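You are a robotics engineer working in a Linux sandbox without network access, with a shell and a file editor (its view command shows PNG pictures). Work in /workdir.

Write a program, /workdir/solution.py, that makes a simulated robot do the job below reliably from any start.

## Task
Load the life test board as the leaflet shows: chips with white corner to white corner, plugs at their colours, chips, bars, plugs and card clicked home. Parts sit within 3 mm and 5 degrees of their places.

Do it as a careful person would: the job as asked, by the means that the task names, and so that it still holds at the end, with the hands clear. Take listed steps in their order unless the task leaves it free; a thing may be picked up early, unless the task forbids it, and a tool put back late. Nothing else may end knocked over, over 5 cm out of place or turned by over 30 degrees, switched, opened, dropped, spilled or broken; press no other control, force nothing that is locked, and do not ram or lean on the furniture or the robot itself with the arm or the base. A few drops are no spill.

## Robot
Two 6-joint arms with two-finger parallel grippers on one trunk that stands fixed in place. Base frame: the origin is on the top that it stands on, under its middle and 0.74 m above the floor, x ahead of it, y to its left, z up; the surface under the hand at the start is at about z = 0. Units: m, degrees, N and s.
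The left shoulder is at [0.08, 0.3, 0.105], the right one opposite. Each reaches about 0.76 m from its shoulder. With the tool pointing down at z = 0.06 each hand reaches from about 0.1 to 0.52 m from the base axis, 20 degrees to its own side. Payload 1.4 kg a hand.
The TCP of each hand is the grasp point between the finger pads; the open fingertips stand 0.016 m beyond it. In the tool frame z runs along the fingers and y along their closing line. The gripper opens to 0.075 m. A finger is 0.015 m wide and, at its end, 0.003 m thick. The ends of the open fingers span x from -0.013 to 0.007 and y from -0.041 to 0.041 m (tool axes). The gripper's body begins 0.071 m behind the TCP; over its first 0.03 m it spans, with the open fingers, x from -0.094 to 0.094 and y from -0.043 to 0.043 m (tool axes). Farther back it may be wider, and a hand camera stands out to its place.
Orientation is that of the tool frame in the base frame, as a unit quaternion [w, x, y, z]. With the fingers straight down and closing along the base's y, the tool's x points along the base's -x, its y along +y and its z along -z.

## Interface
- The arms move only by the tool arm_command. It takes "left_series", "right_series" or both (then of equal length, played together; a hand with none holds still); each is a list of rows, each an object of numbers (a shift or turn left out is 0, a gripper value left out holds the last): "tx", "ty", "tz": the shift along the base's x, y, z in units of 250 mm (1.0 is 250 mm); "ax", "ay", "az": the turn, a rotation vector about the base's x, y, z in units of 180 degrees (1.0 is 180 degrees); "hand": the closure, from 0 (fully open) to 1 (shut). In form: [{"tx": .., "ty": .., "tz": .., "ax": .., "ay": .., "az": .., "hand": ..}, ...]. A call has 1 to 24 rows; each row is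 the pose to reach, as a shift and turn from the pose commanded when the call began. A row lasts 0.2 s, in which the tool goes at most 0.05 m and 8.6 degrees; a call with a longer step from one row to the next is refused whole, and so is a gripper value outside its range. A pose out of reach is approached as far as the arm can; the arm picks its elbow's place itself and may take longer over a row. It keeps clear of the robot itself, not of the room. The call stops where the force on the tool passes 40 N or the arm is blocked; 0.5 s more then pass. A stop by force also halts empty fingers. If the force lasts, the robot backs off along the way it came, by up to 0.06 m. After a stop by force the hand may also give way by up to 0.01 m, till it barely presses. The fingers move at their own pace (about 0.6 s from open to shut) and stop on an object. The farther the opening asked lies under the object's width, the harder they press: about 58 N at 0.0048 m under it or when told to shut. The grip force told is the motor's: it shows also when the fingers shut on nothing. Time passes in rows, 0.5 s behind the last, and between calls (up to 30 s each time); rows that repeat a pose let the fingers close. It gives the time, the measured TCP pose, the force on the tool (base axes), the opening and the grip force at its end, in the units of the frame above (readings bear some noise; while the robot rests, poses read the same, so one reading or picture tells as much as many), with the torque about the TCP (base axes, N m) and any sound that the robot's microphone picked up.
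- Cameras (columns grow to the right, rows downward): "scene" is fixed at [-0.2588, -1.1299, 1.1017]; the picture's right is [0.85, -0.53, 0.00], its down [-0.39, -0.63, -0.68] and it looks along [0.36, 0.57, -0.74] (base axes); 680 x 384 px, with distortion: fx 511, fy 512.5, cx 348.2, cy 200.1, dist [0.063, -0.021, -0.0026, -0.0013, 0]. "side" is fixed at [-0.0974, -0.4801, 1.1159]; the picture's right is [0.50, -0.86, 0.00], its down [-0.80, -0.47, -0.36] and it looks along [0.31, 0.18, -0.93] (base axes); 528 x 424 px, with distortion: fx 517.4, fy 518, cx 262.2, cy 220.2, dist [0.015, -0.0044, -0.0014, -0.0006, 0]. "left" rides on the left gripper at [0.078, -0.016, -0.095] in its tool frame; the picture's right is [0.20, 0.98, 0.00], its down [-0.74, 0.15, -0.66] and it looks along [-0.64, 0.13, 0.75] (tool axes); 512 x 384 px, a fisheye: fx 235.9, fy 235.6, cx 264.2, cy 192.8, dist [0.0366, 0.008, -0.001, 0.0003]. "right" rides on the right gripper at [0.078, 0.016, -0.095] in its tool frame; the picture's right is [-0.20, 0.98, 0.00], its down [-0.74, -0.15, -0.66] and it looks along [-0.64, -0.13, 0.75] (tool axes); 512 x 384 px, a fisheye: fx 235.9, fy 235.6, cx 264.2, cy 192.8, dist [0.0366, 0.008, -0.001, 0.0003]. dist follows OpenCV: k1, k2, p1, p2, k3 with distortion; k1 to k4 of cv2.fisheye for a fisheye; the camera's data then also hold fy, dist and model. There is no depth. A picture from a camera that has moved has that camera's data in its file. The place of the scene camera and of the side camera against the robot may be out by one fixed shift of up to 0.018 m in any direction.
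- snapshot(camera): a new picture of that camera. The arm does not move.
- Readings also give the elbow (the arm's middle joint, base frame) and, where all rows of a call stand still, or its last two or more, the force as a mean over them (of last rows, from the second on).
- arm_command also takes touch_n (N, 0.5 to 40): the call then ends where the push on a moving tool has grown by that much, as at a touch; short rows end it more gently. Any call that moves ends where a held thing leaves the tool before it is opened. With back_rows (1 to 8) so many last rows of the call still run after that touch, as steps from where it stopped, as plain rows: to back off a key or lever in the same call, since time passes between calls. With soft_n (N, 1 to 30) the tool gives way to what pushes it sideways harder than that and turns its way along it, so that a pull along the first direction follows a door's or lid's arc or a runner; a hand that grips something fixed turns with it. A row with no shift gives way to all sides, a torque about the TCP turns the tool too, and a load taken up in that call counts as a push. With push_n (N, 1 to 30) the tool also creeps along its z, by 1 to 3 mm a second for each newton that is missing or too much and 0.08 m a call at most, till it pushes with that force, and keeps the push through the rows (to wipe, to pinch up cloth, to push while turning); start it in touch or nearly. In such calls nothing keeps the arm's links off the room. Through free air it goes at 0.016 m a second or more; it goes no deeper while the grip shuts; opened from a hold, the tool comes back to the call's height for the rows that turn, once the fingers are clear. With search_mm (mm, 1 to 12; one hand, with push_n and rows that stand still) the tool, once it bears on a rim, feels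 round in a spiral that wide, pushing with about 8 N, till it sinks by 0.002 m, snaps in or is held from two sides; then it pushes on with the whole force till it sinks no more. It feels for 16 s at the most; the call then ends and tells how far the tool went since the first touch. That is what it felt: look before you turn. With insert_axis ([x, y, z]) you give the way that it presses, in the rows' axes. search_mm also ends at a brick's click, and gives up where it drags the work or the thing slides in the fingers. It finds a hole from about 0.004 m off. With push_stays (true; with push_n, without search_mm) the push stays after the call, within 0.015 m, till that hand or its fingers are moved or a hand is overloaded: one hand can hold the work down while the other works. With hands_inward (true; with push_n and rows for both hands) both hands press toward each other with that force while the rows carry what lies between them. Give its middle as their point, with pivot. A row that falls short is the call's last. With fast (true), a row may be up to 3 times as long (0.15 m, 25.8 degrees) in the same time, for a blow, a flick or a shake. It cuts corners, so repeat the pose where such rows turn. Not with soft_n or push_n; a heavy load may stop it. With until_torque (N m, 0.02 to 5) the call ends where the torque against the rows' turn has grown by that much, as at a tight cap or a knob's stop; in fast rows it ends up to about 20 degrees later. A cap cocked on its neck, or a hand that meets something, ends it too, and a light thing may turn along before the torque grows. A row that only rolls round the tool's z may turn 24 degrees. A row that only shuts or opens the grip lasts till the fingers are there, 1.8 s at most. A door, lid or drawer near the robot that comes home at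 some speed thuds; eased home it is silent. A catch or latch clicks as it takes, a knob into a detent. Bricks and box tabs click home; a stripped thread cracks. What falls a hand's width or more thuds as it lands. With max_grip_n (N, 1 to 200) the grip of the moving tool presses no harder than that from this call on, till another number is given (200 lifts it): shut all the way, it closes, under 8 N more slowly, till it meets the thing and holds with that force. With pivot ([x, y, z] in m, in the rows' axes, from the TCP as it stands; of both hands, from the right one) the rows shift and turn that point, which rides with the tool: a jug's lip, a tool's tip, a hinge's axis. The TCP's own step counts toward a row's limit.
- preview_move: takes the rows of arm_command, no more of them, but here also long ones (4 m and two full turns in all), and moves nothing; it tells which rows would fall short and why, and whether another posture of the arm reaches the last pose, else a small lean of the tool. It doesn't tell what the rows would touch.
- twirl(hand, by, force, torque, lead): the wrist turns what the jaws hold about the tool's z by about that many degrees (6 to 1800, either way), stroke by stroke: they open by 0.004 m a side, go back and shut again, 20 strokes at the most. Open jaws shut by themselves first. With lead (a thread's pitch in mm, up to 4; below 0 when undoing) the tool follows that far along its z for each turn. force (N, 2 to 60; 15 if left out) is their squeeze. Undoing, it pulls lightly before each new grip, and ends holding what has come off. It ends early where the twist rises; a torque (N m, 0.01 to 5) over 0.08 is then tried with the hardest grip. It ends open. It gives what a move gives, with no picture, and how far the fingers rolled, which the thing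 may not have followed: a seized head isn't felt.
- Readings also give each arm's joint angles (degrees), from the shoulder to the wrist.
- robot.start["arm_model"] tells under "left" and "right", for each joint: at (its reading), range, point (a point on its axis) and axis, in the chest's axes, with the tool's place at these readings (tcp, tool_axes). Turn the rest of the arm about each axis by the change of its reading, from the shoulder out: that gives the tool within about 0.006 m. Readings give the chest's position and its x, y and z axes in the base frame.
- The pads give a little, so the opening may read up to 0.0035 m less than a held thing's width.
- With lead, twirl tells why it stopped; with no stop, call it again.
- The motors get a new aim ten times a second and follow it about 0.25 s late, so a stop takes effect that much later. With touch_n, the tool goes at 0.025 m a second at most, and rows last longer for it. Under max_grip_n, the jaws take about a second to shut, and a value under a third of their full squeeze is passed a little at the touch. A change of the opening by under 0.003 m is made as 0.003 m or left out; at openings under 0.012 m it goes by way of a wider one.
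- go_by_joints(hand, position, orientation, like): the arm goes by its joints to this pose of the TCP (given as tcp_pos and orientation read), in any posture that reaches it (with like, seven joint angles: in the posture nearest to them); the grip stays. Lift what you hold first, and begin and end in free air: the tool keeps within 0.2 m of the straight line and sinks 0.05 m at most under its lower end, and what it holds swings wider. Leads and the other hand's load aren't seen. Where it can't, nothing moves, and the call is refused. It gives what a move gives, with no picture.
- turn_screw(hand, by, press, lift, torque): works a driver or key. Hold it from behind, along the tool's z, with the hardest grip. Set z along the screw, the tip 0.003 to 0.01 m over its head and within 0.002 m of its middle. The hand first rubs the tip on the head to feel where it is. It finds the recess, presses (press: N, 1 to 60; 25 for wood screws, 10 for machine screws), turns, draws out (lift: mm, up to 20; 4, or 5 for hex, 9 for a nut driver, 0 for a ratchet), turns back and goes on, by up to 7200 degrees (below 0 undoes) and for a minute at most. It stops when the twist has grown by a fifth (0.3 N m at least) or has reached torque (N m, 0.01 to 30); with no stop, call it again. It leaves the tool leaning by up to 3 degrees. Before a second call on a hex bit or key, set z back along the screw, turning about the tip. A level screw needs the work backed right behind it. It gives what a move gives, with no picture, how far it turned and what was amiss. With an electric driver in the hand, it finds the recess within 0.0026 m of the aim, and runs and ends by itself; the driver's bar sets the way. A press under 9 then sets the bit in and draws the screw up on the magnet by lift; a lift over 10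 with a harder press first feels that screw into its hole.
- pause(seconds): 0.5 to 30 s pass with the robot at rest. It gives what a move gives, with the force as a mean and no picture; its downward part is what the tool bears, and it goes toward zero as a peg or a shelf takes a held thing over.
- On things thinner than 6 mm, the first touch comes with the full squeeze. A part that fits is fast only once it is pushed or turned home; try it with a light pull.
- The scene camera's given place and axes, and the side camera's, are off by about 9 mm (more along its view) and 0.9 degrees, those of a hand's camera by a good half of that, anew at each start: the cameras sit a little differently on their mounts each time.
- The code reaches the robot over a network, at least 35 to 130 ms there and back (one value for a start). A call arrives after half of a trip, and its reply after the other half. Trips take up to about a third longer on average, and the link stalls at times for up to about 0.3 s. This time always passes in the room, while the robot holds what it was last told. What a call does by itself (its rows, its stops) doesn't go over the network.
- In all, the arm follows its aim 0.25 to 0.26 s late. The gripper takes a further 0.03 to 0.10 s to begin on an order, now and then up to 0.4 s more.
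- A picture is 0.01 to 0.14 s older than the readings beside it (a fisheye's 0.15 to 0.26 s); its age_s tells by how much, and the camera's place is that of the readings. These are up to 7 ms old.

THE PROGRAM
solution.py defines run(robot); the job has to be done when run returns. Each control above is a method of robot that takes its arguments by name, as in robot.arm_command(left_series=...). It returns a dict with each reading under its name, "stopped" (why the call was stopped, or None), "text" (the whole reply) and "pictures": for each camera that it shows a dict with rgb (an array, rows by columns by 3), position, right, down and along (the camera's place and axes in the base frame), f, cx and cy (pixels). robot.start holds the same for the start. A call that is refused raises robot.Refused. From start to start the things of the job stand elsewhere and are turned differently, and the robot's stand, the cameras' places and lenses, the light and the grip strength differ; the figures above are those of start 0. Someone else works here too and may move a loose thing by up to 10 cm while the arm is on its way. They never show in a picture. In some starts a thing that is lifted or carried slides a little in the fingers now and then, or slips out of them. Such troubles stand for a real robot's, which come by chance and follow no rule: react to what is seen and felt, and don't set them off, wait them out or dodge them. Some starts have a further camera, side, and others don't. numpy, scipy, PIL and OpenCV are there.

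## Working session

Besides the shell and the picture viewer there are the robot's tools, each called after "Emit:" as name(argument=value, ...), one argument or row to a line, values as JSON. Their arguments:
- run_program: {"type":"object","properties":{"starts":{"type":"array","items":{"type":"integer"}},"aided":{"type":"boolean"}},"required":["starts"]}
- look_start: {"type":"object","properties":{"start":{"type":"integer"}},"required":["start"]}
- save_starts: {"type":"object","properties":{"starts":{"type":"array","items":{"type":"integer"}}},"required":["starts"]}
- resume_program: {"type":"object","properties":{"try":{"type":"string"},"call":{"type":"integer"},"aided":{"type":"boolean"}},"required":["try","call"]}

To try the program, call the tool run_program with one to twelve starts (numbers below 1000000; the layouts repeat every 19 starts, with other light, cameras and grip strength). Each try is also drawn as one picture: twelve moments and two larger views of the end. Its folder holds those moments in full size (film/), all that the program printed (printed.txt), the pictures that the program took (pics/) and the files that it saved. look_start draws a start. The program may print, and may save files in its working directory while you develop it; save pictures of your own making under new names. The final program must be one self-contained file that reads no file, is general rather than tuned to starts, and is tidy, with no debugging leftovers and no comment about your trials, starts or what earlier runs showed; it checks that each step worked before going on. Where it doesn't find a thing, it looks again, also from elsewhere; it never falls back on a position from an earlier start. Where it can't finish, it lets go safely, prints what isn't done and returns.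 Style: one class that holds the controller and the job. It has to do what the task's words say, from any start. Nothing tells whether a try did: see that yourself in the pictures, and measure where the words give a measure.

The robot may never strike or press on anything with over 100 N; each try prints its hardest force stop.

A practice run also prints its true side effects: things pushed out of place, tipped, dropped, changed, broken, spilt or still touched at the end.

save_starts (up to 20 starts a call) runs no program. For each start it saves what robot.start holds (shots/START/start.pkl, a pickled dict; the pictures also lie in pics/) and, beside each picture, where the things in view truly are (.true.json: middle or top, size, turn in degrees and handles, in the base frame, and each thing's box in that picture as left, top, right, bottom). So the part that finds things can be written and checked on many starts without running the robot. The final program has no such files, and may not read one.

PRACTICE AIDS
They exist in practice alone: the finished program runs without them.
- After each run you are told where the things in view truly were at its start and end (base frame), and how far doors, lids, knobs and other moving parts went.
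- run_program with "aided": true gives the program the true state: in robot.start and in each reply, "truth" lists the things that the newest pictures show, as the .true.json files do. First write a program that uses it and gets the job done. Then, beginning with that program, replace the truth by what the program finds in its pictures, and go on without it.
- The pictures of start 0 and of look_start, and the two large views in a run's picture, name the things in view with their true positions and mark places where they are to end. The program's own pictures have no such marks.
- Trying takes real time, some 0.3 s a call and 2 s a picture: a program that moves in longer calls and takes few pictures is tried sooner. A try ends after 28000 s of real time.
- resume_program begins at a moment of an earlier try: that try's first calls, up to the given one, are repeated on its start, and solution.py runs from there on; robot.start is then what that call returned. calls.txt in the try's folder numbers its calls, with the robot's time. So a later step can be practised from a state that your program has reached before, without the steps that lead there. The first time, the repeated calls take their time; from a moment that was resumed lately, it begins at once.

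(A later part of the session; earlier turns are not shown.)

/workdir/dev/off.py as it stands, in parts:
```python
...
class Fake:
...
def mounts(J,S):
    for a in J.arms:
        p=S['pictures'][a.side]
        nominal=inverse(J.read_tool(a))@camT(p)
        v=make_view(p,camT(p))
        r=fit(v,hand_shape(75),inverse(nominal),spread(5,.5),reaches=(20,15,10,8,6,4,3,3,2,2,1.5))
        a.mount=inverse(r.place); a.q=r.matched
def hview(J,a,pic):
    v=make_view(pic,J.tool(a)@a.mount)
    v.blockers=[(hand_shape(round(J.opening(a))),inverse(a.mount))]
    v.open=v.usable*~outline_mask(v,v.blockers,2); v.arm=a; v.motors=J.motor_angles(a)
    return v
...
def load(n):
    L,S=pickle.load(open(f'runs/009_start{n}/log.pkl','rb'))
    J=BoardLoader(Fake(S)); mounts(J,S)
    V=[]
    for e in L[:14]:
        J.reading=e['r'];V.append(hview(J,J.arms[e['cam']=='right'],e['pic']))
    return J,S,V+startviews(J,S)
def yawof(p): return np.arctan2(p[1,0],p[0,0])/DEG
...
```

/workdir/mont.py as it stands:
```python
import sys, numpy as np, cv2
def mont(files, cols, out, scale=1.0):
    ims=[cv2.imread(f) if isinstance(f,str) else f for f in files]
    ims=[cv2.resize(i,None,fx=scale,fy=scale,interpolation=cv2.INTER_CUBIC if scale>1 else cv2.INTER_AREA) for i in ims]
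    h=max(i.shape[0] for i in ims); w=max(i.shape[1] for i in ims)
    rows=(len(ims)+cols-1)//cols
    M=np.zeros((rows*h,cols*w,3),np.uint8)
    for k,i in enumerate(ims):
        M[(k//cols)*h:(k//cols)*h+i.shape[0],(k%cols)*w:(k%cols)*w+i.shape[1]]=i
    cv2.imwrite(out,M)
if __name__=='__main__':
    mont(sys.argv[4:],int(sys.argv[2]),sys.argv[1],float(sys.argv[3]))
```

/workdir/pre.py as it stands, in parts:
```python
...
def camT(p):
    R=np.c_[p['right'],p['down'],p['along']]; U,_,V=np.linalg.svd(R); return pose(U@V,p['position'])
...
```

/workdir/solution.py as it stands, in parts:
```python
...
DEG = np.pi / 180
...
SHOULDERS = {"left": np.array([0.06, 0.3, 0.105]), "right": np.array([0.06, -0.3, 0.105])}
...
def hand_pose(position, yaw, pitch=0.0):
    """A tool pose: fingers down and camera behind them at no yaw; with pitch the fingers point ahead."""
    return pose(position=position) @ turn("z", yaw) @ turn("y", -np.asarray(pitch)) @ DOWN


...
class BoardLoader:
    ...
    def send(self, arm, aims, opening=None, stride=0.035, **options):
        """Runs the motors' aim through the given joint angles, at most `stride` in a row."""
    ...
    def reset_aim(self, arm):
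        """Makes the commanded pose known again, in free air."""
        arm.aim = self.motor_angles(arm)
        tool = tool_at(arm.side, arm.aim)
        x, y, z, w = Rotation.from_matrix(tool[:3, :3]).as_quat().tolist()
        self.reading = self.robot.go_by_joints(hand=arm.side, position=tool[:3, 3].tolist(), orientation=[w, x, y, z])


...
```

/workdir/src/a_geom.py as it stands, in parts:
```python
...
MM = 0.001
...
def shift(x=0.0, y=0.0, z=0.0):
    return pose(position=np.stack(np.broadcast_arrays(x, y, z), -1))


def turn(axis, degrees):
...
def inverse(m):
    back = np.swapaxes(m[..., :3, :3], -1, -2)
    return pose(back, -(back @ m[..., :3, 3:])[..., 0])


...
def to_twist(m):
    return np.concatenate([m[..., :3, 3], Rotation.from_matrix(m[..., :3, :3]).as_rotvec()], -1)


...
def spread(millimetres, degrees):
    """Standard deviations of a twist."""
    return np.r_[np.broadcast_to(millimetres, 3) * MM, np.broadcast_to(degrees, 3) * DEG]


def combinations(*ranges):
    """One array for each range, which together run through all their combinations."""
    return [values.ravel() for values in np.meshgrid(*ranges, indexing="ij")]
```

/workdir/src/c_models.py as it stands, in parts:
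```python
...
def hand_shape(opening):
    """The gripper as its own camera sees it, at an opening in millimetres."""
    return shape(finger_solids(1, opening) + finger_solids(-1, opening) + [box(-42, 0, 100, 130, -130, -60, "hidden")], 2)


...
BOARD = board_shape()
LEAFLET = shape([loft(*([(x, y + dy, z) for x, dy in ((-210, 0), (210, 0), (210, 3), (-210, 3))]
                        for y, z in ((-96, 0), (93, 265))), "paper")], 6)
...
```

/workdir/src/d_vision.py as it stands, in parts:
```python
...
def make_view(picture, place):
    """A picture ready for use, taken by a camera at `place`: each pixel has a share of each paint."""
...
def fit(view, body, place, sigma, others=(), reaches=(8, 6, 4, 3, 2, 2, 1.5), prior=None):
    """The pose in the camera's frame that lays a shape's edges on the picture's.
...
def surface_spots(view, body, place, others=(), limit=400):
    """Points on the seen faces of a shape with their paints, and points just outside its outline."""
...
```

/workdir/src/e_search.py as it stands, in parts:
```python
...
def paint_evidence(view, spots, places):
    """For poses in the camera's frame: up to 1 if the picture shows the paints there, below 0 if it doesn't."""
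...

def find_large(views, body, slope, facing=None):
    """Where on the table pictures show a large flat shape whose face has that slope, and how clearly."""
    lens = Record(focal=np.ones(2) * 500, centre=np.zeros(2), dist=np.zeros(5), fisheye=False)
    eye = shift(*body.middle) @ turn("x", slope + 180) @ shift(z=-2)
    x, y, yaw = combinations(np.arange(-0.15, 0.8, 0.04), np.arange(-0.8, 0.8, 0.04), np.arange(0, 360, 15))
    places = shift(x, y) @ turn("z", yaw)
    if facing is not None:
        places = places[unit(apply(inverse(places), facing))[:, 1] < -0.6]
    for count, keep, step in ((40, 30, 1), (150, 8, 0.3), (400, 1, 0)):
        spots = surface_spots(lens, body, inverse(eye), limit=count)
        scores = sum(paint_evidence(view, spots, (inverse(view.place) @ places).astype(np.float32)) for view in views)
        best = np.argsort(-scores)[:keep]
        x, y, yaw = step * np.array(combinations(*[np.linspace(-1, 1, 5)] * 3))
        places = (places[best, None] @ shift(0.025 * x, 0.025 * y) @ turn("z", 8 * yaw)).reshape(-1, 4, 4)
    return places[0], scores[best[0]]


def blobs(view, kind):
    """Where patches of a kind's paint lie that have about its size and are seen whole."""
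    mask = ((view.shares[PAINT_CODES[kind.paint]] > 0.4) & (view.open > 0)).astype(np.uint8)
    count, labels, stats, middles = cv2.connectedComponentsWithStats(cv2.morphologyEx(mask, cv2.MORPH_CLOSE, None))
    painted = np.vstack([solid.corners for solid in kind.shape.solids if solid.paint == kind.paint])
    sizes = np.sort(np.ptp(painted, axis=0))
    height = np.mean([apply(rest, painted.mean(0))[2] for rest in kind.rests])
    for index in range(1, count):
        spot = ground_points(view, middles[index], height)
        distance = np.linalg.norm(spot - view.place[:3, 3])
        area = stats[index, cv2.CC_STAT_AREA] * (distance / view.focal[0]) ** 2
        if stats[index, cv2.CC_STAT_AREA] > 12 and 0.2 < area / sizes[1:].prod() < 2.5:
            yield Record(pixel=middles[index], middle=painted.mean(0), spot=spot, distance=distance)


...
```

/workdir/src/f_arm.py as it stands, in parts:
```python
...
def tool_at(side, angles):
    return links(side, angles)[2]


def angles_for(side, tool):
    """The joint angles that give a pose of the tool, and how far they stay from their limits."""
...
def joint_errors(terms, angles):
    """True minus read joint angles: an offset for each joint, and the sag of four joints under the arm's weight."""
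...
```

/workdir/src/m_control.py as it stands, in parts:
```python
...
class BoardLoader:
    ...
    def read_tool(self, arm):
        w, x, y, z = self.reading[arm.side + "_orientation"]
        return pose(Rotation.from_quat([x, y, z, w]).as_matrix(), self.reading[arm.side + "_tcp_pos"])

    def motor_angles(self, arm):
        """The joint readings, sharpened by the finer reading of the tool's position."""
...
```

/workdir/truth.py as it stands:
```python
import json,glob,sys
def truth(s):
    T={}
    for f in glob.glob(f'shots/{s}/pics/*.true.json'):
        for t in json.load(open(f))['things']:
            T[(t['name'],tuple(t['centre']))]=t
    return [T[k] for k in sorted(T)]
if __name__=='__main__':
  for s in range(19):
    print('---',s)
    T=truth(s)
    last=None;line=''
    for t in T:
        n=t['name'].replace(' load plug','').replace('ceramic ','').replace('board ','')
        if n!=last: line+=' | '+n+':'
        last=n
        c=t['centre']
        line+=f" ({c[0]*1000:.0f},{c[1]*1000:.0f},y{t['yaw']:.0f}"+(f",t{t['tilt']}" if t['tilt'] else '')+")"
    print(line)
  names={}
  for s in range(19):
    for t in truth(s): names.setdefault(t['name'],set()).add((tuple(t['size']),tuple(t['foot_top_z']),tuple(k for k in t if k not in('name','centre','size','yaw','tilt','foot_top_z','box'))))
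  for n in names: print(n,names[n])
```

```bash
cd /workdir && python - <<'E'
s=open('src/e_search.py').read()
a=s.index('def find_large'); b=s.index('def blobs')
s=s[:a]+'''def table_places():
    x, y, yaw = combinations(np.arange(-0.15, 0.8, 0.04), np.arange(-0.8, 0.8, 0.04), np.arange(0, 360, 15))
    return shift(x, y) @ turn("z", yaw)


def places_round(places, distance, degrees):
    x, y, yaw = combinations(*[np.linspace(-1, 1, 5)] * 3)
    return (places[..., None, :, :] @ shift(distance * x, distance * y) @ turn("z", degrees * yaw)).reshape(-1, 4, 4)


@lru_cache(maxsize=None)
def face_spots(name, count):
    """Spots on the face of the board or the leaflet."""
    body, slope = {"board": (BOARD, 0), "leaflet": (LEAFLET, 54.5)}[name]
    lens = Record(focal=np.ones(2) * 500, centre=np.zeros(2), dist=np.zeros(5), fisheye=False)
    return surface_spots(lens, body, inverse(shift(*body.middle) @ turn("x", slope + 180) @ shift(z=-2)), limit=count)


def find_large(views, name, places):
    """The place near one of those given where pictures show the board or the leaflet, and how clearly."""
    for count, keep, step in ((40, 20, 1), (150, 6, 0.3), (400, 1, 0)):
        scores = sum(paint_evidence(view, face_spots(name, count), np.float32(inverse(view.place) @ places))
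                     for view in views)
        places = places_round(places[np.argsort(-scores)[:keep]], 0.025 * step, 8 * step)
    return places[0], scores.max()


'''+s[b:]
open('src/e_search.py','w').write(s)
E
cat >> dev/off.py <<'E'
def sight(J,v,board,wide):
    p=board
    if wide:
        p,sc=find_large([v],'board',places_round(board,.04,8))
        if sc<.12: return None
    r=fit(v,BOARD,inverse(v.place)@p,spread(10,2),reaches=(10,8,6,4,3,2,2,1.5))
    r.view=v
    return r
def calib(J,sights,board):
    roots=[]
    for r in sights:
        C=4*np.linalg.inv(r.information+np.diag(spread(100,30)**-2.))+np.diag(spread(.8,.2)**2)
        roots.append(np.linalg.cholesky(np.linalg.inv(C)).T)
    sig=np.array([.5,.4,.4,1,.7,4,.3,.3,.7,.5])
    def res(x):
        B=board@shift(x[0]*MM,x[1]*MM)@turn('z',x[2])
        out=[x[3:13]/sig,x[13:]/sig]
        for r,R in zip(sights,roots):
            a=r.view.arm;T=x[3:13] if a is J.arms[0] else x[13:]
            cam=tool_at(a.side,r.view.motors+joint_errors(T,r.view.motors))@a.mount
            out.append(R@to_twist(inverse(cam@r.place)@B))
        return np.concatenate(out)
    o=least_squares(res,np.zeros(23),loss='soft_l1',f_scale=2)
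    J.arms[0].terms,J.arms[1].terms=o.x[3:13],o.x[13:]
    return board@shift(o.x[0]*MM,o.x[1]*MM)@turn('z',o.x[2]),o.fun[20:].reshape(-1,6)
def replace(V):
    for v in V:
        if v.arm: v.place=tool_at(v.arm.side,v.motors+joint_errors(v.arm.terms,v.motors))@v.arm.mount
def prep(n,verbose=False):
    J,S,V=load(n)
    b,sb=find_large(V[14:],'board',table_places())
    H=[v for v in V if v.arm]
    for wide in(1,0):
        R=[(i,sight(J,v,b,wide)) for i,v in enumerate(H)]
        if verbose: print([(i,int(r.count),round(float(r.matched),2)) for i,r in R if r and r.count])
        R=[r for i,r in R if r and r.count>60 and r.matched>.4]
        b,res=calib(J,R,b);replace(V)
    if verbose:
        print(n,b[:2,3],round(yawof(b),1),'rms',np.sqrt((res**2).mean(1)).round(1))
        for a in J.arms: print('   ',a.terms.round(1))
    return J,S,V,b,R
E
cat > tmp/t4.py <<'E'
exec(open("dev/off.py").read())
for n in range(19,29):
    t=time.time();J,S,V,b,R=prep(n,True);print(time.time()-t)
E
python tmp/t4.py
```

```text
[(2, 237, 0.75), (8, 315, 0.77), (9, 681, 0.85), (10, 976, 0.85), (11, 958, 0.89), (12, 558, 0.76), (13, 290, 0.81)]
[(1, 9, 0.67), (2, 335, 0.98), (7, 103, 0.96), (8, 316, 0.78), (9, 679, 0.85), (10, 977, 0.85), (11, 962, 0.89), (12, 557, 0.76), (13, 290, 0.81), (15, 299, 0.93)]
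19 [ 0.251 -0.345] -88.7 rms [1.5 3.5 0.9 1.2 0.6 0.7 1.  1.2 3. ]
    [ 1.   0.7  0.5  2.8 -0.8 -0.2 -0.2 -0.  -0.   0. ]
    [ 1.1 -0.4 -0.1 -2.4 -0.5  0.4  0.3  0.  -0.   0. ]
7.507073879241943
[(2, 329, 0.92), (8, 377, 0.9), (9, 840, 0.88), (10, 1091, 0.93), (11, 1024, 0.96), (12, 604, 0.83), (13, 313, 0.92), (15, 319, 0.98)]
[(0, 5, 0.5), (1, 6, 0.11), (2, 320, 0.91), (7, 160, 0.95), (8, 380, 0.9), (9, 837, 0.87), (10, 1095, 0.94), (11, 1021, 0.96), (12, 604, 0.83), (13, 308, 0.91), (15, 318, 0.98)]
20 [ 0.248 -0.345] -88.9 rms [1.6 0.6 0.9 1.3 0.6 0.8 1.1 1.3 2.5]
    [ 0.5  0.9  0.5  2.5 -0.1 -2.7 -0.2 -0.  -0.  -0. ]
    [ 1.2 -0.5 -0.  -1.9  0.5  2.9  0.3 -0.   0.  -0. ]
7.38483738899231
[(2, 341, 0.94), (8, 435, 0.74), (9, 776, 0.9), (10, 1071, 0.9), (11, 1033, 0.91), (12, 612, 0.82), (13, 454, 0.83)]
[(1, 79, 0.83), (2, 341, 0.94), (7, 213, 0.87), (8, 442, 0.75), (9, 781, 0.9), (10, 1075, 0.9), (11, 1031, 0.91), (12, 608, 0.82), (13, 456, 0.83), (15, 246, 0.93)]
21 [ 0.219 -0.357] -91.4 rms [0.8 1.  1.1 2.  1.8 1.3 1.7 2.2 2.  0.6]
    [-2.2  0.3  0.1 -0.3 -0.5  1.5 -0.1 -0.   0.   0. ]
    [-0.2 -0.2  0.9  3.4  2.1 -3.5  0.3  0.   0.2 -0.1]
7.4399333000183105
[(2, 332, 0.97), (8, 396, 0.94), (9, 842, 0.87), (10, 1137, 0.96), (11, 1007, 0.95), (12, 655, 0.89), (13, 336, 0.91), (15, 359, 0.92)]
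[(1, 30, 0.88), (2, 333, 0.97), (7, 137, 0.98), (8, 390, 0.91), (9, 845, 0.87), (10, 1136, 0.96), (11, 1011, 0.96), (12, 651, 0.89), (13, 334, 0.91), (15, 348, 0.93)]
22 [ 0.254 -0.345] -89.3 rms [1.6 4.1 0.6 1.3 0.7 0.4 0.9 1.1 0.6]
    [ 1.3  0.5  0.3  1.   0.1 -2.5 -0.1 -0.  -0.  -0. ]
    [ 0.9 -0.6 -0.  -3.2 -0.5  1.8  0.3  0.   0.  -0. ]
7.7577433586120605
[(2, 374, 0.94), (8, 300, 0.82), (9, 768, 0.9), (10, 1006, 0.9), (11, 936, 0.9), (12, 565, 0.78), (13, 271, 0.81)]
[(1, 75, 0.77), (2, 370, 0.93), (7, 132, 0.97), (8, 336, 0.83), (9, 773, 0.9), (10, 1006, 0.9), (11, 938, 0.91), (12, 556, 0.77), (13, 265, 0.8), (15, 217, 0.89)]
23 [ 0.251 -0.343] -88.6 rms [1.4 0.8 0.9 0.4 1.  0.4 0.7 0.8 1.2 0.2]
    [ 0.8 -0.   0.4  0.7  0.9  2.8 -0.  -0.   0.  -0. ]
    [ 1.5 -0.7  0.  -2.6 -0.7  0.4  0.3  0.   0.  -0. ]
7.044004678726196
[(0, 167, 0.64), (1, 391, 0.74), (2, 619, 0.78), (3, 695, 0.86), (4, 547, 0.86), (5, 242, 0.83), (9, 140, 0.9), (14, 885, 0.9)]
[(0, 169, 0.65), (1, 388, 0.74), (2, 618, 0.77), (3, 691, 0.86), (4, 541, 0.86), (5, 116, 0.44), (8, 299, 0.96), (9, 141, 0.91), (14, 882, 0.9)]
24 [0.36  0.269] 44.2 rms [5.6 3.6 2.  0.7 1.7 2.3 1.3 0.9 1. ]
    [-1.5  0.1 -0.3  0.4 -0.4 -1.9 -0.2  0.   0.   0. ]
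    [-0.4  0.2  0.5  1.3  0.6  2.9 -0.1 -0.   0.  -0. ]
7.4534149169921875
[(0, 289, 0.54), (1, 725, 0.83), (2, 776, 0.9), (3, 302, 0.88), (7, 771, 0.89), (8, 921, 0.89), (9, 860, 0.96), (10, 844, 0.92)]
[(0, 300, 0.55), (1, 725, 0.83), (2, 772, 0.89), (3, 291, 0.86), (7, 774, 0.9), (8, 922, 0.89), (9, 861, 0.96), (10, 844, 0.92), (11, 132, 0.9), (15, 83, 1.0)]
25 [ 0.243 -0.046] -88.9 rms [2.5 2.4 1.1 2.  0.8 1.  1.  1.3 1.3 2.3]
    [-1.  -0.2  0.3 -0.4 -2.7 -1.2  0.1  0.   0.1 -0. ]
    [ 1.1 -0.  -0.1 -2.1 -0.7 -1.4  0.1  0.   0.1 -0.1]
7.5712571144104
[(2, 356, 0.9), (7, 407, 0.92), (8, 617, 0.91), (9, 1033, 0.95), (10, 1071, 0.93), (11, 1051, 0.94), (12, 705, 0.94), (13, 496, 0.85), (15, 370, 0.94)]
[(0, 12, 0.92), (1, 166, 0.95), (2, 358, 0.9), (7, 407, 0.92), (8, 626, 0.92), (9, 1031, 0.95), (10, 1072, 0.93), (11, 1052, 0.94), (12, 712, 0.95), (13, 494, 0.85), (15, 370, 0.95)]
26 [ 0.217 -0.349] -91.7 rms [1.5 1.3 1.5 1.2 1.1 1.2 1.4 1.4 1.7 0.8]
    [-2.4  0.2  0.1 -0.8 -1.   2.9 -0.1  0.   0.   0. ]
    [-0.8  0.   0.7  4.2  0.6  5.9  0.1  0.   0.1 -0. ]
7.816576719284058
[(2, 341, 0.96), (8, 395, 0.83), (9, 847, 0.91), (10, 1064, 0.88), (11, 1058, 0.91), (12, 692, 0.85), (13, 447, 0.85), (15, 272, 0.91)]
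[(1, 30, 0.4), (2, 340, 0.96), (7, 243, 0.93), (8, 406, 0.85), (9, 849, 0.91), (10, 1061, 0.88), (11, 1059, 0.91), (12, 691, 0.85), (13, 446, 0.84), (15, 274, 0.91)]
27 [ 0.231 -0.354] -90.8 rms [1.3 0.9 1.  1.2 0.7 0.9 1.4 1.4 0.5]
    [-1.5 -0.1 -0.2 -1.5 -0.7 -1.6  0.   0.   0.   0. ]
    [-0.2 -0.5  0.7  0.9  1.  -2.2  0.3 -0.   0.  -0. ]
7.140880107879639
[(2, 345, 0.93), (7, 329, 0.93), (8, 510, 0.92), (9, 966, 0.96), (10, 1126, 0.94), (11, 1107, 0.95), (12, 761, 0.96), (13, 471, 0.88), (15, 425, 0.97)]
[(1, 54, 0.9), (2, 340, 0.92), (7, 333, 0.93), (8, 509, 0.91), (9, 965, 0.95), (10, 1126, 0.94), (11, 1112, 0.96), (12, 764, 0.97), (13, 470, 0.88), (15, 423, 0.97)]
28 [ 0.226 -0.349] -91.2 rms [1.1 1.2 1.1 1.3 0.9 1.3 1.7 1.6 0.6]
    [-0.7 -0.1 -0.1 -0.4 -1.3  0.9  0.   0.   0.  -0. ]
    [-0.5 -0.3  0.7  2.1 -0.1  1.   0.3 -0.   0.1 -0.1]
7.658615350723267
```

```bash
cd /workdir && cat > tmp/t5.py <<'E'
exec(open("dev/off.py").read())
for n in (22,26):
    J,S,V,b,R=prep(n)
    print(n)
    for r in R:
        v=r.view;a=v.arm
        T=shift(.24,-.35)@turn('z',-90)@inverse(r.place)@inverse(a.mount)
        q=angles_for(a.side,T)[0]
        print(a.side[0],v.motors.round(1),(q-v.motors).round(2),(1000*(T[:3,3]-tool_at(a.side,v.motors)[:3,3])).round(1),r.count)
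E
python tmp/t5.py
```

```text
22
l [-36.5  -8.5 104.8  84.2  89.6  -0.1] [ 1.61  1.75 -0.43  1.51  0.94 -0.8 ] [-1.4  3.3 -2.1] 333
r [ 99.4 -14.2 108.7  84.8  89.7  -0.4] [-1.66 -0.73 -3.58  0.23 -6.18  0.04] [-14.5   8.3  16.5] 137
r [ 68.5  -8.  104.1  84.4  89.7   0.4] [ 3.67 -2.05  1.47 -3.15  0.16  5.19] [-12.7  11.   -1.4] 390
r [ 36.1  -7.3 103.7  84.1  89.8   0.1] [ 2.47 -2.91  2.02 -2.85  0.28  4.1 ] [-4.8  9.6 -0.7] 845
r [  4.9  -7.1 103.6  84.   90.1   1.1] [ 0.11 -3.71  2.31 -2.78 -0.33  1.74] [-0.3  2.6  0.7] 1136
r [-27.9  -8.  104.2  84.1  90.3   0.1] [-2.29 -3.09  1.83 -2.85 -0.83 -0.7 ] [-0.6 -6.2  0.5] 1011
r [-59.7  -8.4 104.7  84.3  90.6   0.3] [-3.79 -1.84  1.13 -3.41 -1.28 -2.11] [ -5.1 -12.5  -1. ] 651
r [-91.7  -8.7 104.7  84.4  90.5   0.2] [-4.14 -0.57  0.75 -4.4  -1.78 -2.53] [-11.7 -14.6  -3.9] 334
r [ 0.6 26.  72.1 83.5 89.3  0.5] [-0.1  -1.13  2.05 -2.85 -0.32  1.59] [ 3.8  1.6 -3.3] 348
26
l [-68.1  -8.3 104.6  84.3  90.2   0.2] [-4.7   2.1  -0.61 -1.97 -2.93 -2.43] [ -4.3 -15.   -5.6] 166
l [-36.5  -7.4 104.2  84.1  89.7  -0.2] [-2.73  0.23 -0.15 -1.23 -1.74  0.53] [ 2.5 -6.6 -1. ] 358
r [ 99.6 -14.  108.8  84.6  89.7   0.1] [-3.83 -1.35  2.87  3.87  1.93  1.67] [ 17.9 -25.4  -3.2] 407
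r [ 68.2  -8.5 104.8  84.5  89.9  -0. ] [-3.49  1.06  0.43  3.71  1.77  1.71] [  6.9 -20.5  -0.5] 626
r [ 36.1  -8.4 104.8  84.4  90.2  -0.8] [-2.53  2.78 -1.61  3.5   1.47  2.62] [  0.9 -11.9   1.1] 1031
r [  4.2  -8.4 104.4  84.4  90.3  -0.3] [-0.89  3.6  -2.66  3.27  0.66  4.2 ] [-0.3 -1.6  1.8] 1072
r [-28.1  -8.2 104.2  84.4  90.4  -0.9] [ 1.32  3.82 -2.74  3.26 -0.01  6.29] [4.4 8.  1.3] 1052
r [-59.7  -7.4 103.7  84.2  90.3  -0.6] [ 3.31  3.04 -1.55  3.29 -0.52  8.32] [13.3 14.  -0.4] 712
r [-91.7  -7.5 103.5  84.   90.5  -0.2] [ 4.46  0.45  1.4   2.88 -0.82  9.58] [23.8 16.5 -3.4] 494
r [ 0.6 25.3 73.7 81.  89.3 -0.6] [-0.31  5.19 -6.87  6.42  0.53  4.86] [0.8 0.4 0.6] 370
```

```bash
cd /workdir && cat > tmp/t5.py <<'E'
exec(open("dev/off.py").read())
sig=np.array([1,1,1,3,2,4,.3,.3,.7,.5,15,15,15])
for n in range(19,29):
    J,S,V,b,R=prep(n)
    B={24:b,25:shift(.24,-.05)@turn('z',-90)}.get(n,shift(.24,-.35)@turn('z',-90))
    for a in J.arms:
        rs=[r for r in R if r.view.arm is a]
        if len(rs)<4: continue
        roots=[np.linalg.cholesky(np.linalg.inv(4*np.linalg.inv(r.information+np.diag(spread(100,30)**-2.))+np.diag(spread(.8,.2)**2))).T for r in rs]
        def tool(x,m): return shift(*x[10:]*MM)@tool_at(a.side,m+joint_errors(x[:10],m))
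        def res(x): return np.concatenate([x/sig]+[W@to_twist(inverse(tool(x,r.view.motors)@a.mount@r.place)@B) for r,W in zip(rs,roots)])
        o=least_squares(res,np.zeros(13),loss='soft_l1',f_scale=2)
        J.reading=S;m=J.motor_angles(a)
        print(n,a.side[0],o.x[:6].round(1),o.x[10:].round(1),'rms',np.sqrt((o.fun[13:].reshape(-1,6)**2).mean(1)).round(1),'err at start',(1000*(tool(o.x,m)-tool_at(a.side,m))[:3,3]).round(1))
E
python tmp/t5.py
```

```text
19 r [-0.1 -0.5 -0.4 -2.1 -0.5  0.5] [-9.9 -0.4 -1.3] rms [3.4 0.9 1.2 0.5 0.7 1.1 1.2 3. ] err at start [0.4 1.  1.3]
20 r [ 0.2 -0.6 -0.4 -1.6  0.6  3. ] [-7.3 -1.3 -1.9] rms [0.6 0.8 1.2 0.4 0.9 1.2 1.2 2.6] err at start [0.7 0.7 1.5]
21 r [ 1.1 -0.3 -0.1  4.3  2.1 -3.6] [19.7  2.8 -4.7] rms [1.  2.1 1.9 1.1 1.5 2.2 2.  0.7] err at start [2.  0.3 1.8]
22 r [ 0.3 -0.7 -0.6 -2.7 -0.5  1.9] [-13.1  -3.   -2.5] rms [4.  0.6 1.4 0.6 0.4 0.9 1.1 0.7] err at start [-0.1  1.6  1.6]
23 r [ 0.2 -0.8 -0.5 -2.1 -0.7  0.5] [-9.5 -2.6 -2.4] rms [0.8 0.4 1.1 0.4 0.6 0.8 1.1 0.3] err at start [0.8 1.  2.1]
24 l [-1.8  0.3 -0.3  0.3 -0.5 -2.1] [-0.4  1.   0.9] rms [5.3 3.2 2.2 0.8 1.9 2.3 1.2] err at start [-0.8 -9.7  0.5]
25 l [-2.3 -0.5 -0.1  0.2 -2.8 -1.5] [ 4.2 -0.8 -4. ] rms [2.3 2.4 0.7 2.1] err at start [ 3.5 -7.5 -0.2]
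25 r [ 0.2 -0.  -0.4 -1.9 -0.7 -1.3] [-7.6 -0.5 -1.1] rms [0.8 0.9 0.9 1.3 1.3 2.4] err at start [ 1.8  1.7 -1.3]
26 r [ 0.7  0.  -0.1  5.   0.6  5.9] [21.3 -5.2 -3.7] rms [1.6 1.3 1.1 1.2 1.3 1.4 1.6 0.7] err at start [0.9 1.5 1.3]
27 r [ 0.5 -0.6 -0.2  1.7  1.  -2.3] [ 8.   2.  -3.8] rms [0.8 1.1 1.3 0.6 0.8 1.4 1.4 0.5] err at start [1.3 0.3 1.4]
28 r [ 0.6 -0.4 -0.1  2.9 -0.1  1. ] [12.7 -4.1 -3.9] rms [1.2 1.2 1.3 0.8 1.2 1.7 1.5 0.6] err at start [1.  0.3 1.5]
```

```bash
cd /workdir && cat dev/e4.py | head -50; python - <<'E'
import pickle
L=pickle.load(open('runs/005_start12/log.pkl','rb'))
print(type(L),len(L),L[0].keys(),L[0]['r'].keys() if 'r' in L[0] else 0)
print([ (e.get('tag'),e.get('cam')) for e in L][:12])
E
ls runs/005_start12
```

```text
def run(robot):
    d=Dev(robot)
    R='right';L='left'
    q=lambda a: ik(a,d.pose(a))
    d.go(R,tool((.32,-.29,.14)));d.go(L,tool((.32,.29,.14)))
    d.goj(R,tool((.27,-.06,.14),0,0))
    d.goj(L,tool((.25,.14,.17),-90,35));d.snap(L,'g')
    d.goj(L,tool((.25,.10,.20),-90,50));d.snap(L,'g')
    d.goj(R,tool((.27,-.06,.16),0,0),hand=1);d.snap(L,'g')
    d.goj(R,tool((.27,-.06,.16),90,0),hand=0);d.snap(L,'g')
    d.goj(R,tool((.27,-.08,.16),45,0),hand=0.5);d.snap(L,'g')
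    d.goj(L,tool((.3,.29,.14),0,0))
    d.goj(R,tool((.3,-.3,.12),0,0),hand=1)
    M=tool((.30,-.55,.03),-20,0)
    d.goj(R,tool((.30,-.55,.10),-20,0));d.go(R,M)
    q0=ik(R,M);up=M.copy();up[2,3]+=.01;dq=ik(R,up)-q0
    back=np.where(np.abs(dq)>.05,np.sign(dq),1)*np.array([1.2,2,2,1.8,1.6,1.5])
    print('dq up',dq)
    rng=np.random.default_rng(0)
    for name,prof in(('A',[1,1,.5,.2,0]),('B',[1,0]),('dither',[.7,-.6,.5,-.4,.3,-.2,.1,0])):
        E=[]
        for k in range(8):
            M2=M.copy();M2[:3,3]+=rng.uniform(-.001,.001,3);q2=ik(R,M2)
            d.play(R,[fk(R,q2+back*a) for a in prof]);E.append(np.r_[(d.pose(R)[:3,3]-M2[:3,3])*1000,q(R)-q2])
        print(name,np.mean(E,0).round(2),np.std(E,0).round(2))
    d.play(R,[fk(R,q0+back*a) for a in [1,1,.5,.2,0]])
    def rep(t): print(t,'cmd',(d.cmd[R][:3,3]*1000).round(1),'pos',(d.pose(R)[:3,3]*1000).round(1),'e',(ik(R,d.cmd[R])-q(R)).round(2),'F',d.r['right_wrist_force'],d.r['right_ft_torque'],d.r['t'])
    rep('hover')
    for k in range(10):
        d.play(R,[T(None,(0,0,-.003))@d.cmd[R]]);rep('down')
    d.go(R,M);rep('up')
    d.play(R,d.line(M,T(None,(0,0,-.03))@M,.004),touch_n=3);rep('touch')
    d.play(R,[d.cmd[R]]*2);rep('still')
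    for f in(5,15,25):
        d.play(R,[d.cmd[R]]*10,push_n=f);rep('push%d'%f)
    print([k for k in d.r],d.r['text'][:200])
    d.go(R,M);rep('up')
    d.play(R,[d.cmd[R]]*2,push_n=12,search_mm=3);rep('search');print(d.r['text'][:300],d.r['text'][-400:])
    d.go(R,M);rep('up')
    d.save()
<class 'list'> 91 dict_keys(['cam', 'tag', 'pic', 'truth', 'r', 'cmd']) dict_keys(['stopped', 't', 'left_tcp_pos', 'left_orientation', 'left_wrist_force', 'left_ft_torque', 'left_width', 'left_finger_force', 'left_joint angles', 'left_elbow', 'right_tcp_pos', 'right_orientation', 'right_wrist_force', 'right_ft_torque', 'right_width', 'right_finger_force', 'right_joint angles', 'right_elbow', "right joints allow a turn about the tool's z of", 'chest position', 'chest axes'])
[('b', 'right'), ('b', 'right'), ('b', 'right'), ('b', 'right'), ('b', 'right'), ('b', 'right'), ('b', 'right'), ('b', 'right'), ('b', 'right'), ('r', 'right'), ('r', 'right'), ('r', 'right')]
calls.txt
film
film.png
log.pkl
pics
printed.txt
solution.py
```

```bash
cd /workdir && cat > tmp/t6.py <<'E'
exec(open("dev/off.py").read())
import os
for n in (12,31,50):
    L=pickle.load(open(f'runs/005_start{n}/log.pkl','rb'))
    print(n,[(i,e['tag'],e['cam'][0]) for i,e in enumerate(L) if i==0 or (e['tag'],e['cam'])!=(L[i-1]['tag'],L[i-1]['cam'])])
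    J=BoardLoader(Fake(L[0]['r']))
    for a in J.arms:
        e=[e for e in L if e['cam']==a.side and e['r'][a.side+'_width']>.0745][0];J.reading=e['r'];p=e['pic']
        r=fit(make_view(p,camT(p)),hand_shape(75),inverse(inverse(J.read_tool(a))@camT(p)),spread(5,.5),reaches=(20,15,10,8,6,4,3,3,2,2,1.5));a.mount=inverse(r.place)
    out=[]
    for e in L:
        if e['cam'] not in('left','right'): continue
        J.reading=e['r'];a=J.arms[e['cam']=='right'];v=hview(J,a,e['pic'])
        r=sight(J,v,shift(.24,-.05)@turn('z',-90),1)
        if r and r.count>300 and r.matched>.7: out.append(Record(side=a.side,motors=v.motors,mount=a.mount,place=r.place,information=r.information,count=r.count))
    pickle.dump(out,open(f'tmp/sights{n}.pkl','wb'));print(len(out),sum(o.side=='left' for o in out))
E
python tmp/t6.py; grep -n "tcp_pos" runs/005_start12/printed.txt | head -3
cat > tmp/t7.py <<'E'
exec(open("dev/off.py").read())
sig=np.array([1,1,1,3,2,4,.5,.5,1,.5,15,15,15])
for n in (12,31,50):
    R=pickle.load(open(f'tmp/sights{n}.pkl','rb'))
    B=shift(.24,-.05)@turn('z',-90)
    for side in('left','right'):
        rs=[r for r in R if r.side==side]
        roots=np.array([np.linalg.cholesky(np.linalg.inv(4*np.linalg.inv(r.information+np.diag(spread(100,30)**-2.))+np.diag(spread(.8,.2)**2))).T for r in rs])
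        M=np.array([r.motors for r in rs]);P=np.array([r.mount@r.place for r in rs])
        def tool(x,m): return shift(*x[10:]*MM)@tool_at(side,m+joint_errors(x[:10],m))
        def res(x): return np.r_[x/sig,np.einsum('nij,nj->ni',roots,to_twist(inverse(tool(x,M)@P)@B)).ravel()]
        o=least_squares(res,np.zeros(13),loss='soft_l1',f_scale=2)
        m=np.array([0,25.5,76,80,90,0])
        tw=to_twist(inverse(tool(o.x,M)@P)@B)
        print(n,side[0],len(rs),o.x[:6].round(1),o.x[6:10].round(2),o.x[10:].round(1),'rms',(tw.std(0)/spread(1,1)).round(2),'err at start',(1000*(tool(o.x,m)-tool_at(side,m))[:3,3]).round(1))
E
python tmp/t7.py
```

```text
12 [(0, 'b', 'r'), (9, 'r', 'r'), (17, 'b', 'r'), (26, 'r', 'r'), (34, 'b', 'r'), (43, 'r', 'r'), (51, 'b', 'r'), (60, 'r', 'r'), (68, 'b', 'r'), (77, 'r', 'r'), (85, 'f', 'r')]Traceback (most recent call last):
  File "/workdir/tmp/t6.py", line 8, in <module>
    e=[e for e in L if e['cam']==a.side and e['r'][a.side+'_width']>.0745][0];J.reading=e['r'];p=e['pic']
      ~~~~~~~~~~~~~~~~~~~~~~~~~~~~~~~~~~~~~~~~~~~~~~~~~~~~~~~~~~~~~~~~~~~~^^^
IndexError: list index out of range
Traceback (most recent call last):
  File "/workdir/tmp/t7.py", line 4, in <module>
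    R=pickle.load(open(f'tmp/sights{n}.pkl','rb'))
                  ~~~~^^^^^^^^^^^^^^^^^^^^^^^^^^^
FileNotFoundError: [Errno 2] No such file or directory: 'tmp/sights12.pkl'
```

```bash
cd /workdir && cat > dev/e8.py <<'E'
import pickle
def run(robot):
    J=BoardLoader(robot);log=[]
    def snap(a):
        J.reading=robot.pause(seconds=.5)
        r=robot.snapshot(camera=a.side)
        log.append(dict(cam=a.side,pic=r['pictures'][a.side],r={k:v for k,v in J.reading.items() if k not in('pictures','text','truth')}))
    def post(a,sw,r=.19,z=.16,pitch=0,roll=0):
        return angles_for(a.side,hand_pose(np.r_[SHOULDERS[a.side][:2]+r*np.array([np.cos(sw*DEG),np.sin(sw*DEG)]),z],sw+roll,pitch))[0]
    for a in J.arms:
        s=1 if a.side=='left' else -1
        J.reset_aim(a)
        J.send(a,[post(a,a.aim[0]),post(a,s*50)])
    for a in J.arms:
        s=1 if a.side=='left' else -1
        for sw,r,z,p,ro in [(-10,.19,.16,0,-30),(-30,.19,.16,0,0),(-60,.2,.16,0,0),(-60,.2,.2,30,0),(-55,.3,.15,0,0),(-55,.3,.15,0,70),(-55,.3,.15,0,-70),(-55,.32,.16,25,60),(-55,.32,.16,25,-60),
                            (-58,.4,.15,0,0),(-58,.42,.14,-20,0),(-58,.42,.15,0,80),(-58,.42,.15,0,-80),(-60,.36,.2,35,0),(-45,.3,.16,10,-45),(-30,.28,.15,0,-60),(0,.25,.15,20,-80)]:
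            J.send(a,[post(a,s*sw,r,z,p,s*ro)]);snap(a)
        J.send(a,[post(a,0),post(a,s*50)])
    pickle.dump((log,{k:v for k,v in robot.start.items()}),open('log.pkl','wb'))
E
cat src/[a-m]_*.py dev/e8.py > solution.py; python - <<'E'
exec(open("pre.py").read())
for side,s in(('left',1),('right',-1)):
  print([round(float(angles_for(side,hand_pose(np.r_[SHOULDERS[side][:2]+r*np.array([np.cos(s*sw*DEG),np.sin(s*sw*DEG)]),z],s*sw+s*ro,p))[1])) for sw,r,z,p,ro in [(-10,.19,.16,0,-30),(-30,.19,.16,0,0),(-60,.2,.16,0,0),(-60,.2,.2,30,0),(-55,.3,.15,0,0),(-55,.3,.15,0,70),(-55,.3,.15,0,-70),(-55,.32,.16,25,60),(-55,.32,.16,25,-60),
                            (-58,.4,.15,0,0),(-58,.42,.14,-20,0),(-58,.42,.15,0,80),(-58,.42,.15,0,-80),(-60,.36,.2,35,0),(-45,.3,.16,10,-45),(-30,.28,.15,0,-60),(0,.25,.15,20,-80)]])
E
```

```text
[4, 4, 4, 19, 5, 6, 6, 15, 15, -14, -33, -8, -8, 33, 11, 6, 8]
[4, 4, 4, 19, 5, 6, 6, 15, 15, -14, -33, -8, -8, 33, 11, 6, 8]
```

Emit:
run_program(
  starts=[44,63,82,69],
)

```text
start 44: the program ran to its end; ended at 139 s after 108 calls; force stops 0; side effects: none; picture: runs/010_start44/film.png
truly, at the start (base frame, m): heat sink middle [0.368, 0.386, 0.013], turned -139.0 degrees; heat sink middle [0.314, 0.227, 0.013], turned -84.0 degrees; heat sink middle [0.378, -0.048, 0.013], turned -69.0 degrees; ceramic chip middle [0.177, 0.187, 0.017], turned -118.0 degrees; clamp bar middle [0.39, -0.215, 0.006], turned -99.0 degrees; red load plug middle [0.249, -0.404, 0.007], turned -116.0 degrees; ceramic chip middle [0.141, 0.121, 0.017], turned -118.0 degrees; clamp bar middle [0.412, -0.296, 0.006], turned -36.0 degrees; yellow load plug middle [0.137, -0.11, 0.007], turned -95.0 degrees; ceramic chip middle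 [0.106, 0.055, 0.017], turned -118.0 degrees; clamp bar middle [0.228, -0.5, 0.006], turned 97.0 degrees; white load plug middle [0.085, -0.171, 0.007], turned 29.0 degrees; pattern card middle [0.311, -0.28, 0.032], turned -72.0 degrees; card block middle [0.31, -0.279, 0.007], turned -72.0 degrees; plug carrier middle [0.18, -0.335, 0.005], turned -90.0 degrees; board leaflet middle [0.559, 0.037, 0.133], turned -89.0 degrees
truly, at the end (base frame, m): heat sink middle [0.368, 0.386, 0.013], turned -139.0 degrees; heat sink middle [0.314, 0.227, 0.013], turned -84.0 degrees; heat sink middle [0.378, -0.048, 0.013], turned -69.0 degrees; ceramic chip middle [0.177, 0.187, 0.017], turned -118.0 degrees; clamp bar middle [0.39, -0.215, 0.006], turned -99.0 degrees; red load plug middle [0.249, -0.404, 0.007], turned -116.0 degrees; ceramic chip middle [0.141, 0.121, 0.017], turned -118.0 degrees; clamp bar middle [0.412, -0.296, 0.006], turned -36.0 degrees; yellow load plug middle [0.137, -0.11, 0.007], turned -95.0 degrees; ceramic chip middle [0.106, 0.055, 0.017], turned -118.0 degrees; clamp bar middle [0.228, -0.5, 0.006], turned 97.0 degrees; white load plug middle [0.085, -0.171, 0.007], turned 29.0 degrees; pattern card middle [0.311, -0.28, 0.032], turned -72.0 degrees; plug carrier middle [0.18, -0.335, 0.005], turned -90.0 degrees; card block middle [0.31, -0.279, 0.007], turned -72.0 degrees; chip stand middle [0.141, 0.121, 0.006], turned -118.0 degrees

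start 63: the program ran to its end; ended at 146 s after 108 calls; force stops 0; side effects: none; picture: runs/010_start63/film.png
truly, at the start (base frame, m): heat sink middle [0.368, 0.386, 0.013], turned -139.0 degrees; heat sink middle [0.314, 0.227, 0.013], turned -84.0 degrees; heat sink middle [0.378, -0.048, 0.013], turned -69.0 degrees; ceramic chip middle [0.177, 0.187, 0.017], turned -118.0 degrees; clamp bar middle [0.39, -0.215, 0.006], turned -99.0 degrees; red load plug middle [0.249, -0.404, 0.007], turned -116.0 degrees; ceramic chip middle [0.141, 0.121, 0.017], turned -118.0 degrees; clamp bar middle [0.412, -0.296, 0.006], turned -36.0 degrees; yellow load plug middle [0.137, -0.11, 0.007], turned -95.0 degrees; ceramic chip middle [0.106, 0.055, 0.017], turned -118.0 degrees; clamp bar middle [0.228, -0.5, 0.006], turned 97.0 degrees; white load plug middle [0.085, -0.171, 0.007], turned 29.0 degrees; pattern card middle [0.311, -0.28, 0.032], turned -72.0 degrees; card block middle [0.31, -0.279, 0.007], turned -72.0 degrees; plug carrier middle [0.18, -0.335, 0.005], turned -90.0 degrees; board leaflet middle [0.559, 0.037, 0.133], turned -89.0 degrees
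truly, at the end (base frame, m): heat sink middle [0.368, 0.386, 0.013], turned -139.0 degrees; heat sink middle [0.314, 0.227, 0.013], turned -84.0 degrees; heat sink middle [0.378, -0.048, 0.013], turned -69.0 degrees; ceramic chip middle [0.177, 0.187, 0.017], turned -118.0 degrees; clamp bar middle [0.39, -0.215, 0.006], turned -99.0 degrees; red load plug middle [0.249, -0.404, 0.007], turned -116.0 degrees; ceramic chip middle [0.141, 0.121, 0.017], turned -118.0 degrees; clamp bar middle [0.412, -0.296, 0.006], turned -36.0 degrees; yellow load plug middle [0.137, -0.11, 0.007], turned -95.0 degrees; ceramic chip middle [0.106, 0.055, 0.017], turned -118.0 degrees; clamp bar middle [0.228, -0.5, 0.006], turned 97.0 degrees; white load plug middle [0.085, -0.171, 0.007], turned 29.0 degrees; pattern card middle [0.311, -0.28, 0.032], turned -72.0 degrees; plug carrier middle [0.18, -0.335, 0.005], turned -90.0 degrees; card block middle [0.31, -0.279, 0.007], turned -72.0 degrees; chip stand middle [0.141, 0.121, 0.006], turned -118.0 degrees

start 82: the program ran to its end; ended at 138 s after 108 calls; force stops 0; side effects: none; picture: runs/010_start82/film.png
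truly, at the start (base frame, m): heat sink middle [0.368, 0.386, 0.013], turned -139.0 degrees; heat sink middle [0.314, 0.227, 0.013], turned -84.0 degrees; heat sink middle [0.378, -0.048, 0.013], turned -69.0 degrees; ceramic chip middle [0.177, 0.187, 0.017], turned -118.0 degrees; clamp bar middle [0.39, -0.215, 0.006], turned -99.0 degrees; red load plug middle [0.249, -0.404, 0.007], turned -116.0 degrees; ceramic chip middle [0.141, 0.121, 0.017], turned -118.0 degrees; clamp bar middle [0.412, -0.296, 0.006], turned -36.0 degrees; yellow load plug middle [0.137, -0.11, 0.007], turned -95.0 degrees; ceramic chip middle [0.106, 0.055, 0.017], turned -118.0 degrees; clamp bar middle [0.228, -0.5, 0.006], turned 97.0 degrees; white load plug middle [0.085, -0.171, 0.007], turned 29.0 degrees; pattern card middle [0.311, -0.28, 0.032], turned -72.0 degrees; card block middle [0.31, -0.279, 0.007], turned -72.0 degrees; plug carrier middle [0.18, -0.335, 0.005], turned -90.0 degrees; board leaflet middle [0.559, 0.037, 0.133], turned -89.0 degrees
truly, at the end (base frame, m): heat sink middle [0.368, 0.386, 0.013], turned -139.0 degrees; heat sink middle [0.314, 0.227, 0.013], turned -84.0 degrees; heat sink middle [0.378, -0.048, 0.013], turned -69.0 degrees; ceramic chip middle [0.177, 0.187, 0.017], turned -118.0 degrees; clamp bar middle [0.39, -0.215, 0.006], turned -99.0 degrees; red load plug middle [0.249, -0.404, 0.007], turned -116.0 degrees; ceramic chip middle [0.141, 0.121, 0.017], turned -118.0 degrees; clamp bar middle [0.412, -0.296, 0.006], turned -36.0 degrees; yellow load plug middle [0.137, -0.11, 0.007], turned -95.0 degrees; ceramic chip middle [0.106, 0.055, 0.017], turned -118.0 degrees; clamp bar middle [0.228, -0.5, 0.006], turned 97.0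 degrees; white load plug middle [0.085, -0.171, 0.007], turned 29.0 degrees; pattern card middle [0.311, -0.28, 0.032], turned -72.0 degrees; plug carrier middle [0.18, -0.335, 0.005], turned -90.0 degrees; card block middle [0.31, -0.279, 0.007], turned -72.0 degrees; chip stand middle [0.141, 0.121, 0.006], turned -118.0 degrees

start 69: the program ran to its end; ended at 137 s after 108 calls; force stops 0; side effects: none; picture: runs/010_start69/film.png
truly, at the start (base frame, m): heat sink middle [0.389, 0.351, 0.013], turned -115.0 degrees; heat sink middle [0.331, 0.156, 0.013], turned 128.0 degrees; heat sink middle [0.367, 0.014, 0.013], turned -8.0 degrees; ceramic chip middle [0.217, 0.297, 0.017], turned -94.0 degrees; clamp bar middle [0.264, -0.304, 0.006], turned -73.0 degrees; red load plug middle [0.373, -0.398, 0.007], turned -171.0 degrees; ceramic chip middle [0.212, 0.222, 0.017], turned -94.0 degrees; clamp bar middle [0.431, -0.294, 0.006], turned -176.0 degrees; yellow load plug middle [0.002, -0.191, 0.007], turned -109.0 degrees; ceramic chip middle [0.208, 0.148, 0.017], turned -94.0 degrees; clamp bar middle [0.231, -0.474, 0.006], turned 164.0 degrees; white load plug middle [0.137, -0.232, 0.007], turned 147.0 degrees; pattern card middle [0.357, -0.227, 0.032], turned -102.0 degrees; card block middle [0.358, -0.226, 0.007], turned -102.0 degrees; chip stand middle [0.212, 0.222, 0.006], turned -94.0 degrees; plug carrier middle [0.18, -0.335, 0.005], turned -90.0 degrees
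truly, at the end (base frame, m): heat sink middle [0.389, 0.351, 0.013], turned -115.0 degrees; heat sink middle [0.331, 0.156, 0.013], turned 128.0 degrees; heat sink middle [0.367, 0.014, 0.013], turned -8.0 degrees; ceramic chip middle [0.217, 0.297, 0.017], turned -94.0 degrees; clamp bar middle [0.264, -0.304, 0.006], turned -73.0 degrees; red load plug middle [0.373, -0.398, 0.007], turned -171.0 degrees; ceramic chip middle [0.212, 0.222, 0.017], turned -94.0 degrees; clamp bar middle [0.431, -0.294, 0.006], turned -176.0 degrees; yellow load plug middle [0.002, -0.191, 0.007], turned -109.0 degrees; ceramic chip middle [0.208, 0.148, 0.017], turned -94.0 degrees; clamp bar middle [0.231, -0.474, 0.006], turned 164.0 degrees; white load plug middle [0.137, -0.232, 0.007], turned 147.0 degrees; pattern card middle [0.357, -0.227, 0.032], turned -102.0 degrees; plug carrier middle [0.18, -0.335, 0.005], turned -90.0 degrees; chip stand middle [0.212, 0.222, 0.006], turned -94.0 degrees; card block middle [0.358, -0.226, 0.007], turned -102.0 degrees
```

```bash
cd /workdir && cat > tmp/t6.py <<'E'
exec(open("dev/off.py").read())
for n in (44,63,82,69):
    L,S=pickle.load(open(f'runs/010_start{n}/log.pkl','rb'))
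    J=BoardLoader(Fake(S));mounts(J,S)
    out=[]
    for e in L:
        J.reading=e['r'];a=J.arms[e['cam']=='right'];v=hview(J,a,e['pic'])
        r=sight(J,v,shift(.24,-.05)@turn('z',-90),1)
        if r and r.count>300 and r.matched>.6: out.append(Record(side=a.side,motors=v.motors,mount=a.mount,place=r.place,information=r.information,count=r.count))
    J.reading=S
    pickle.dump((out,{a.side:J.motor_angles(a) for a in J.arms}),open(f'tmp/sights{n}.pkl','wb'));print(len(out),sum(o.side=='left' for o in out))
E
python tmp/t6.py
cat > tmp/t7.py <<'E'
exec(open("dev/off.py").read())
sig=np.array([1,1,1,3,2,4,.5,.5,1,.5,15,15,15])
for n in (44,63,82,69):
    R,M0=pickle.load(open(f'tmp/sights{n}.pkl','rb'))
    B=shift(.24,-.05)@turn('z',-90)
    for side in('left','right'):
        rs=[r for r in R if r.side==side]
        roots=np.array([np.linalg.cholesky(np.linalg.inv(4*np.linalg.inv(r.information+np.diag(spread(100,30)**-2.))+np.diag(spread(.8,.2)**2))).T for r in rs])
        M=np.array([r.motors for r in rs]);P=np.array([r.mount@r.place for r in rs])
        def tool(x,m): return shift(*x[10:]*MM)@tool_at(side,m+joint_errors(x[:10],m))
        def res(x): return np.r_[x/sig,np.einsum('nij,nj->ni',roots,to_twist(inverse(tool(x,M)@P)@B)).ravel()]
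        o=least_squares(res,np.zeros(13),loss='soft_l1',f_scale=2)
        m=M0[side]
        tw=to_twist(inverse(tool(o.x,M)@P)@B)
        print(n,side[0],len(rs),o.x[:6].round(1),o.x[6:10].round(2),o.x[10:].round(1),'rms',(tw.std(0)/spread(1,1)).round(2),'err at start',(1000*(tool(o.x,m)-tool_at(side,m))[:3,3]).round(1))
E
python tmp/t7.py
```

```text
31 15
31 15
30 14
32 16
44 l 15 [-0.8 -0.   0.7 -0.6 -2.7 -0.1] [ 1.   -0.08  0.75  0.55] [ 0.6 -3.3  0.8] rms [2.6  1.66 2.04 0.44 0.51 0.22] err at start [ 0.4 -0.1 -1.8]
44 r 16 [-0.1  0.   0.  -2.2 -0.5 -1.5] [ 0.67 -0.15  0.82  0.47] [-8.7  0.5  0.3] rms [0.89 1.01 0.65 0.16 0.23 0.16] err at start [ 0.6  0.2 -2.1]
63 l 15 [-0.8 -0.   0.9 -0.7 -2.7 -0.1] [ 0.89 -0.11  0.81  0.45] [ 1.  -3.4  1.6] rms [2.34 1.49 2.29 0.33 0.47 0.23] err at start [ 0.5 -0.3 -1.9]
63 r 16 [-0.1 -0.   0.2 -2.3 -0.5 -1.5] [ 0.72 -0.12  0.89  0.4 ] [-8.4  0.6  1. ] rms [0.88 0.92 0.63 0.18 0.24 0.16] err at start [ 0.6  0.7 -1.9]
82 l 14 [-0.9  0.   0.5 -0.5 -2.7 -0.1] [ 0.97 -0.07  0.83  0.54] [ 1.  -2.9  0.5] rms [2.55 1.49 2.12 0.32 0.51 0.25] err at start [ 0.9 -0.3 -1.8]
82 r 16 [-0.   0.   0.1 -2.2 -0.5 -1.6] [ 0.65 -0.1   0.78  0.27] [-8.4  0.3  0.6] rms [0.87 0.86 0.67 0.16 0.23 0.14] err at start [ 0.5  0.6 -1.9]
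69 l 16 [ 0.4  0.1  0.9 -3.   1.2 -1.9] [ 0.87 -0.13  0.78  0.49] [-8.2  1.9  3.7] rms [1.67 1.4  1.71 0.42 0.29 0.2 ] err at start [ 0.9 -1.  -2.3]
69 r 16 [ 0.1  0.1 -0.   0.7 -0.2  5.2] [ 0.71 -0.12  0.93  0.48] [ 4.  -3.7 -1.2] rms [0.85 1.1  0.66 0.19 0.21 0.17] err at start [ 1.1  1.4 -1.1]
```

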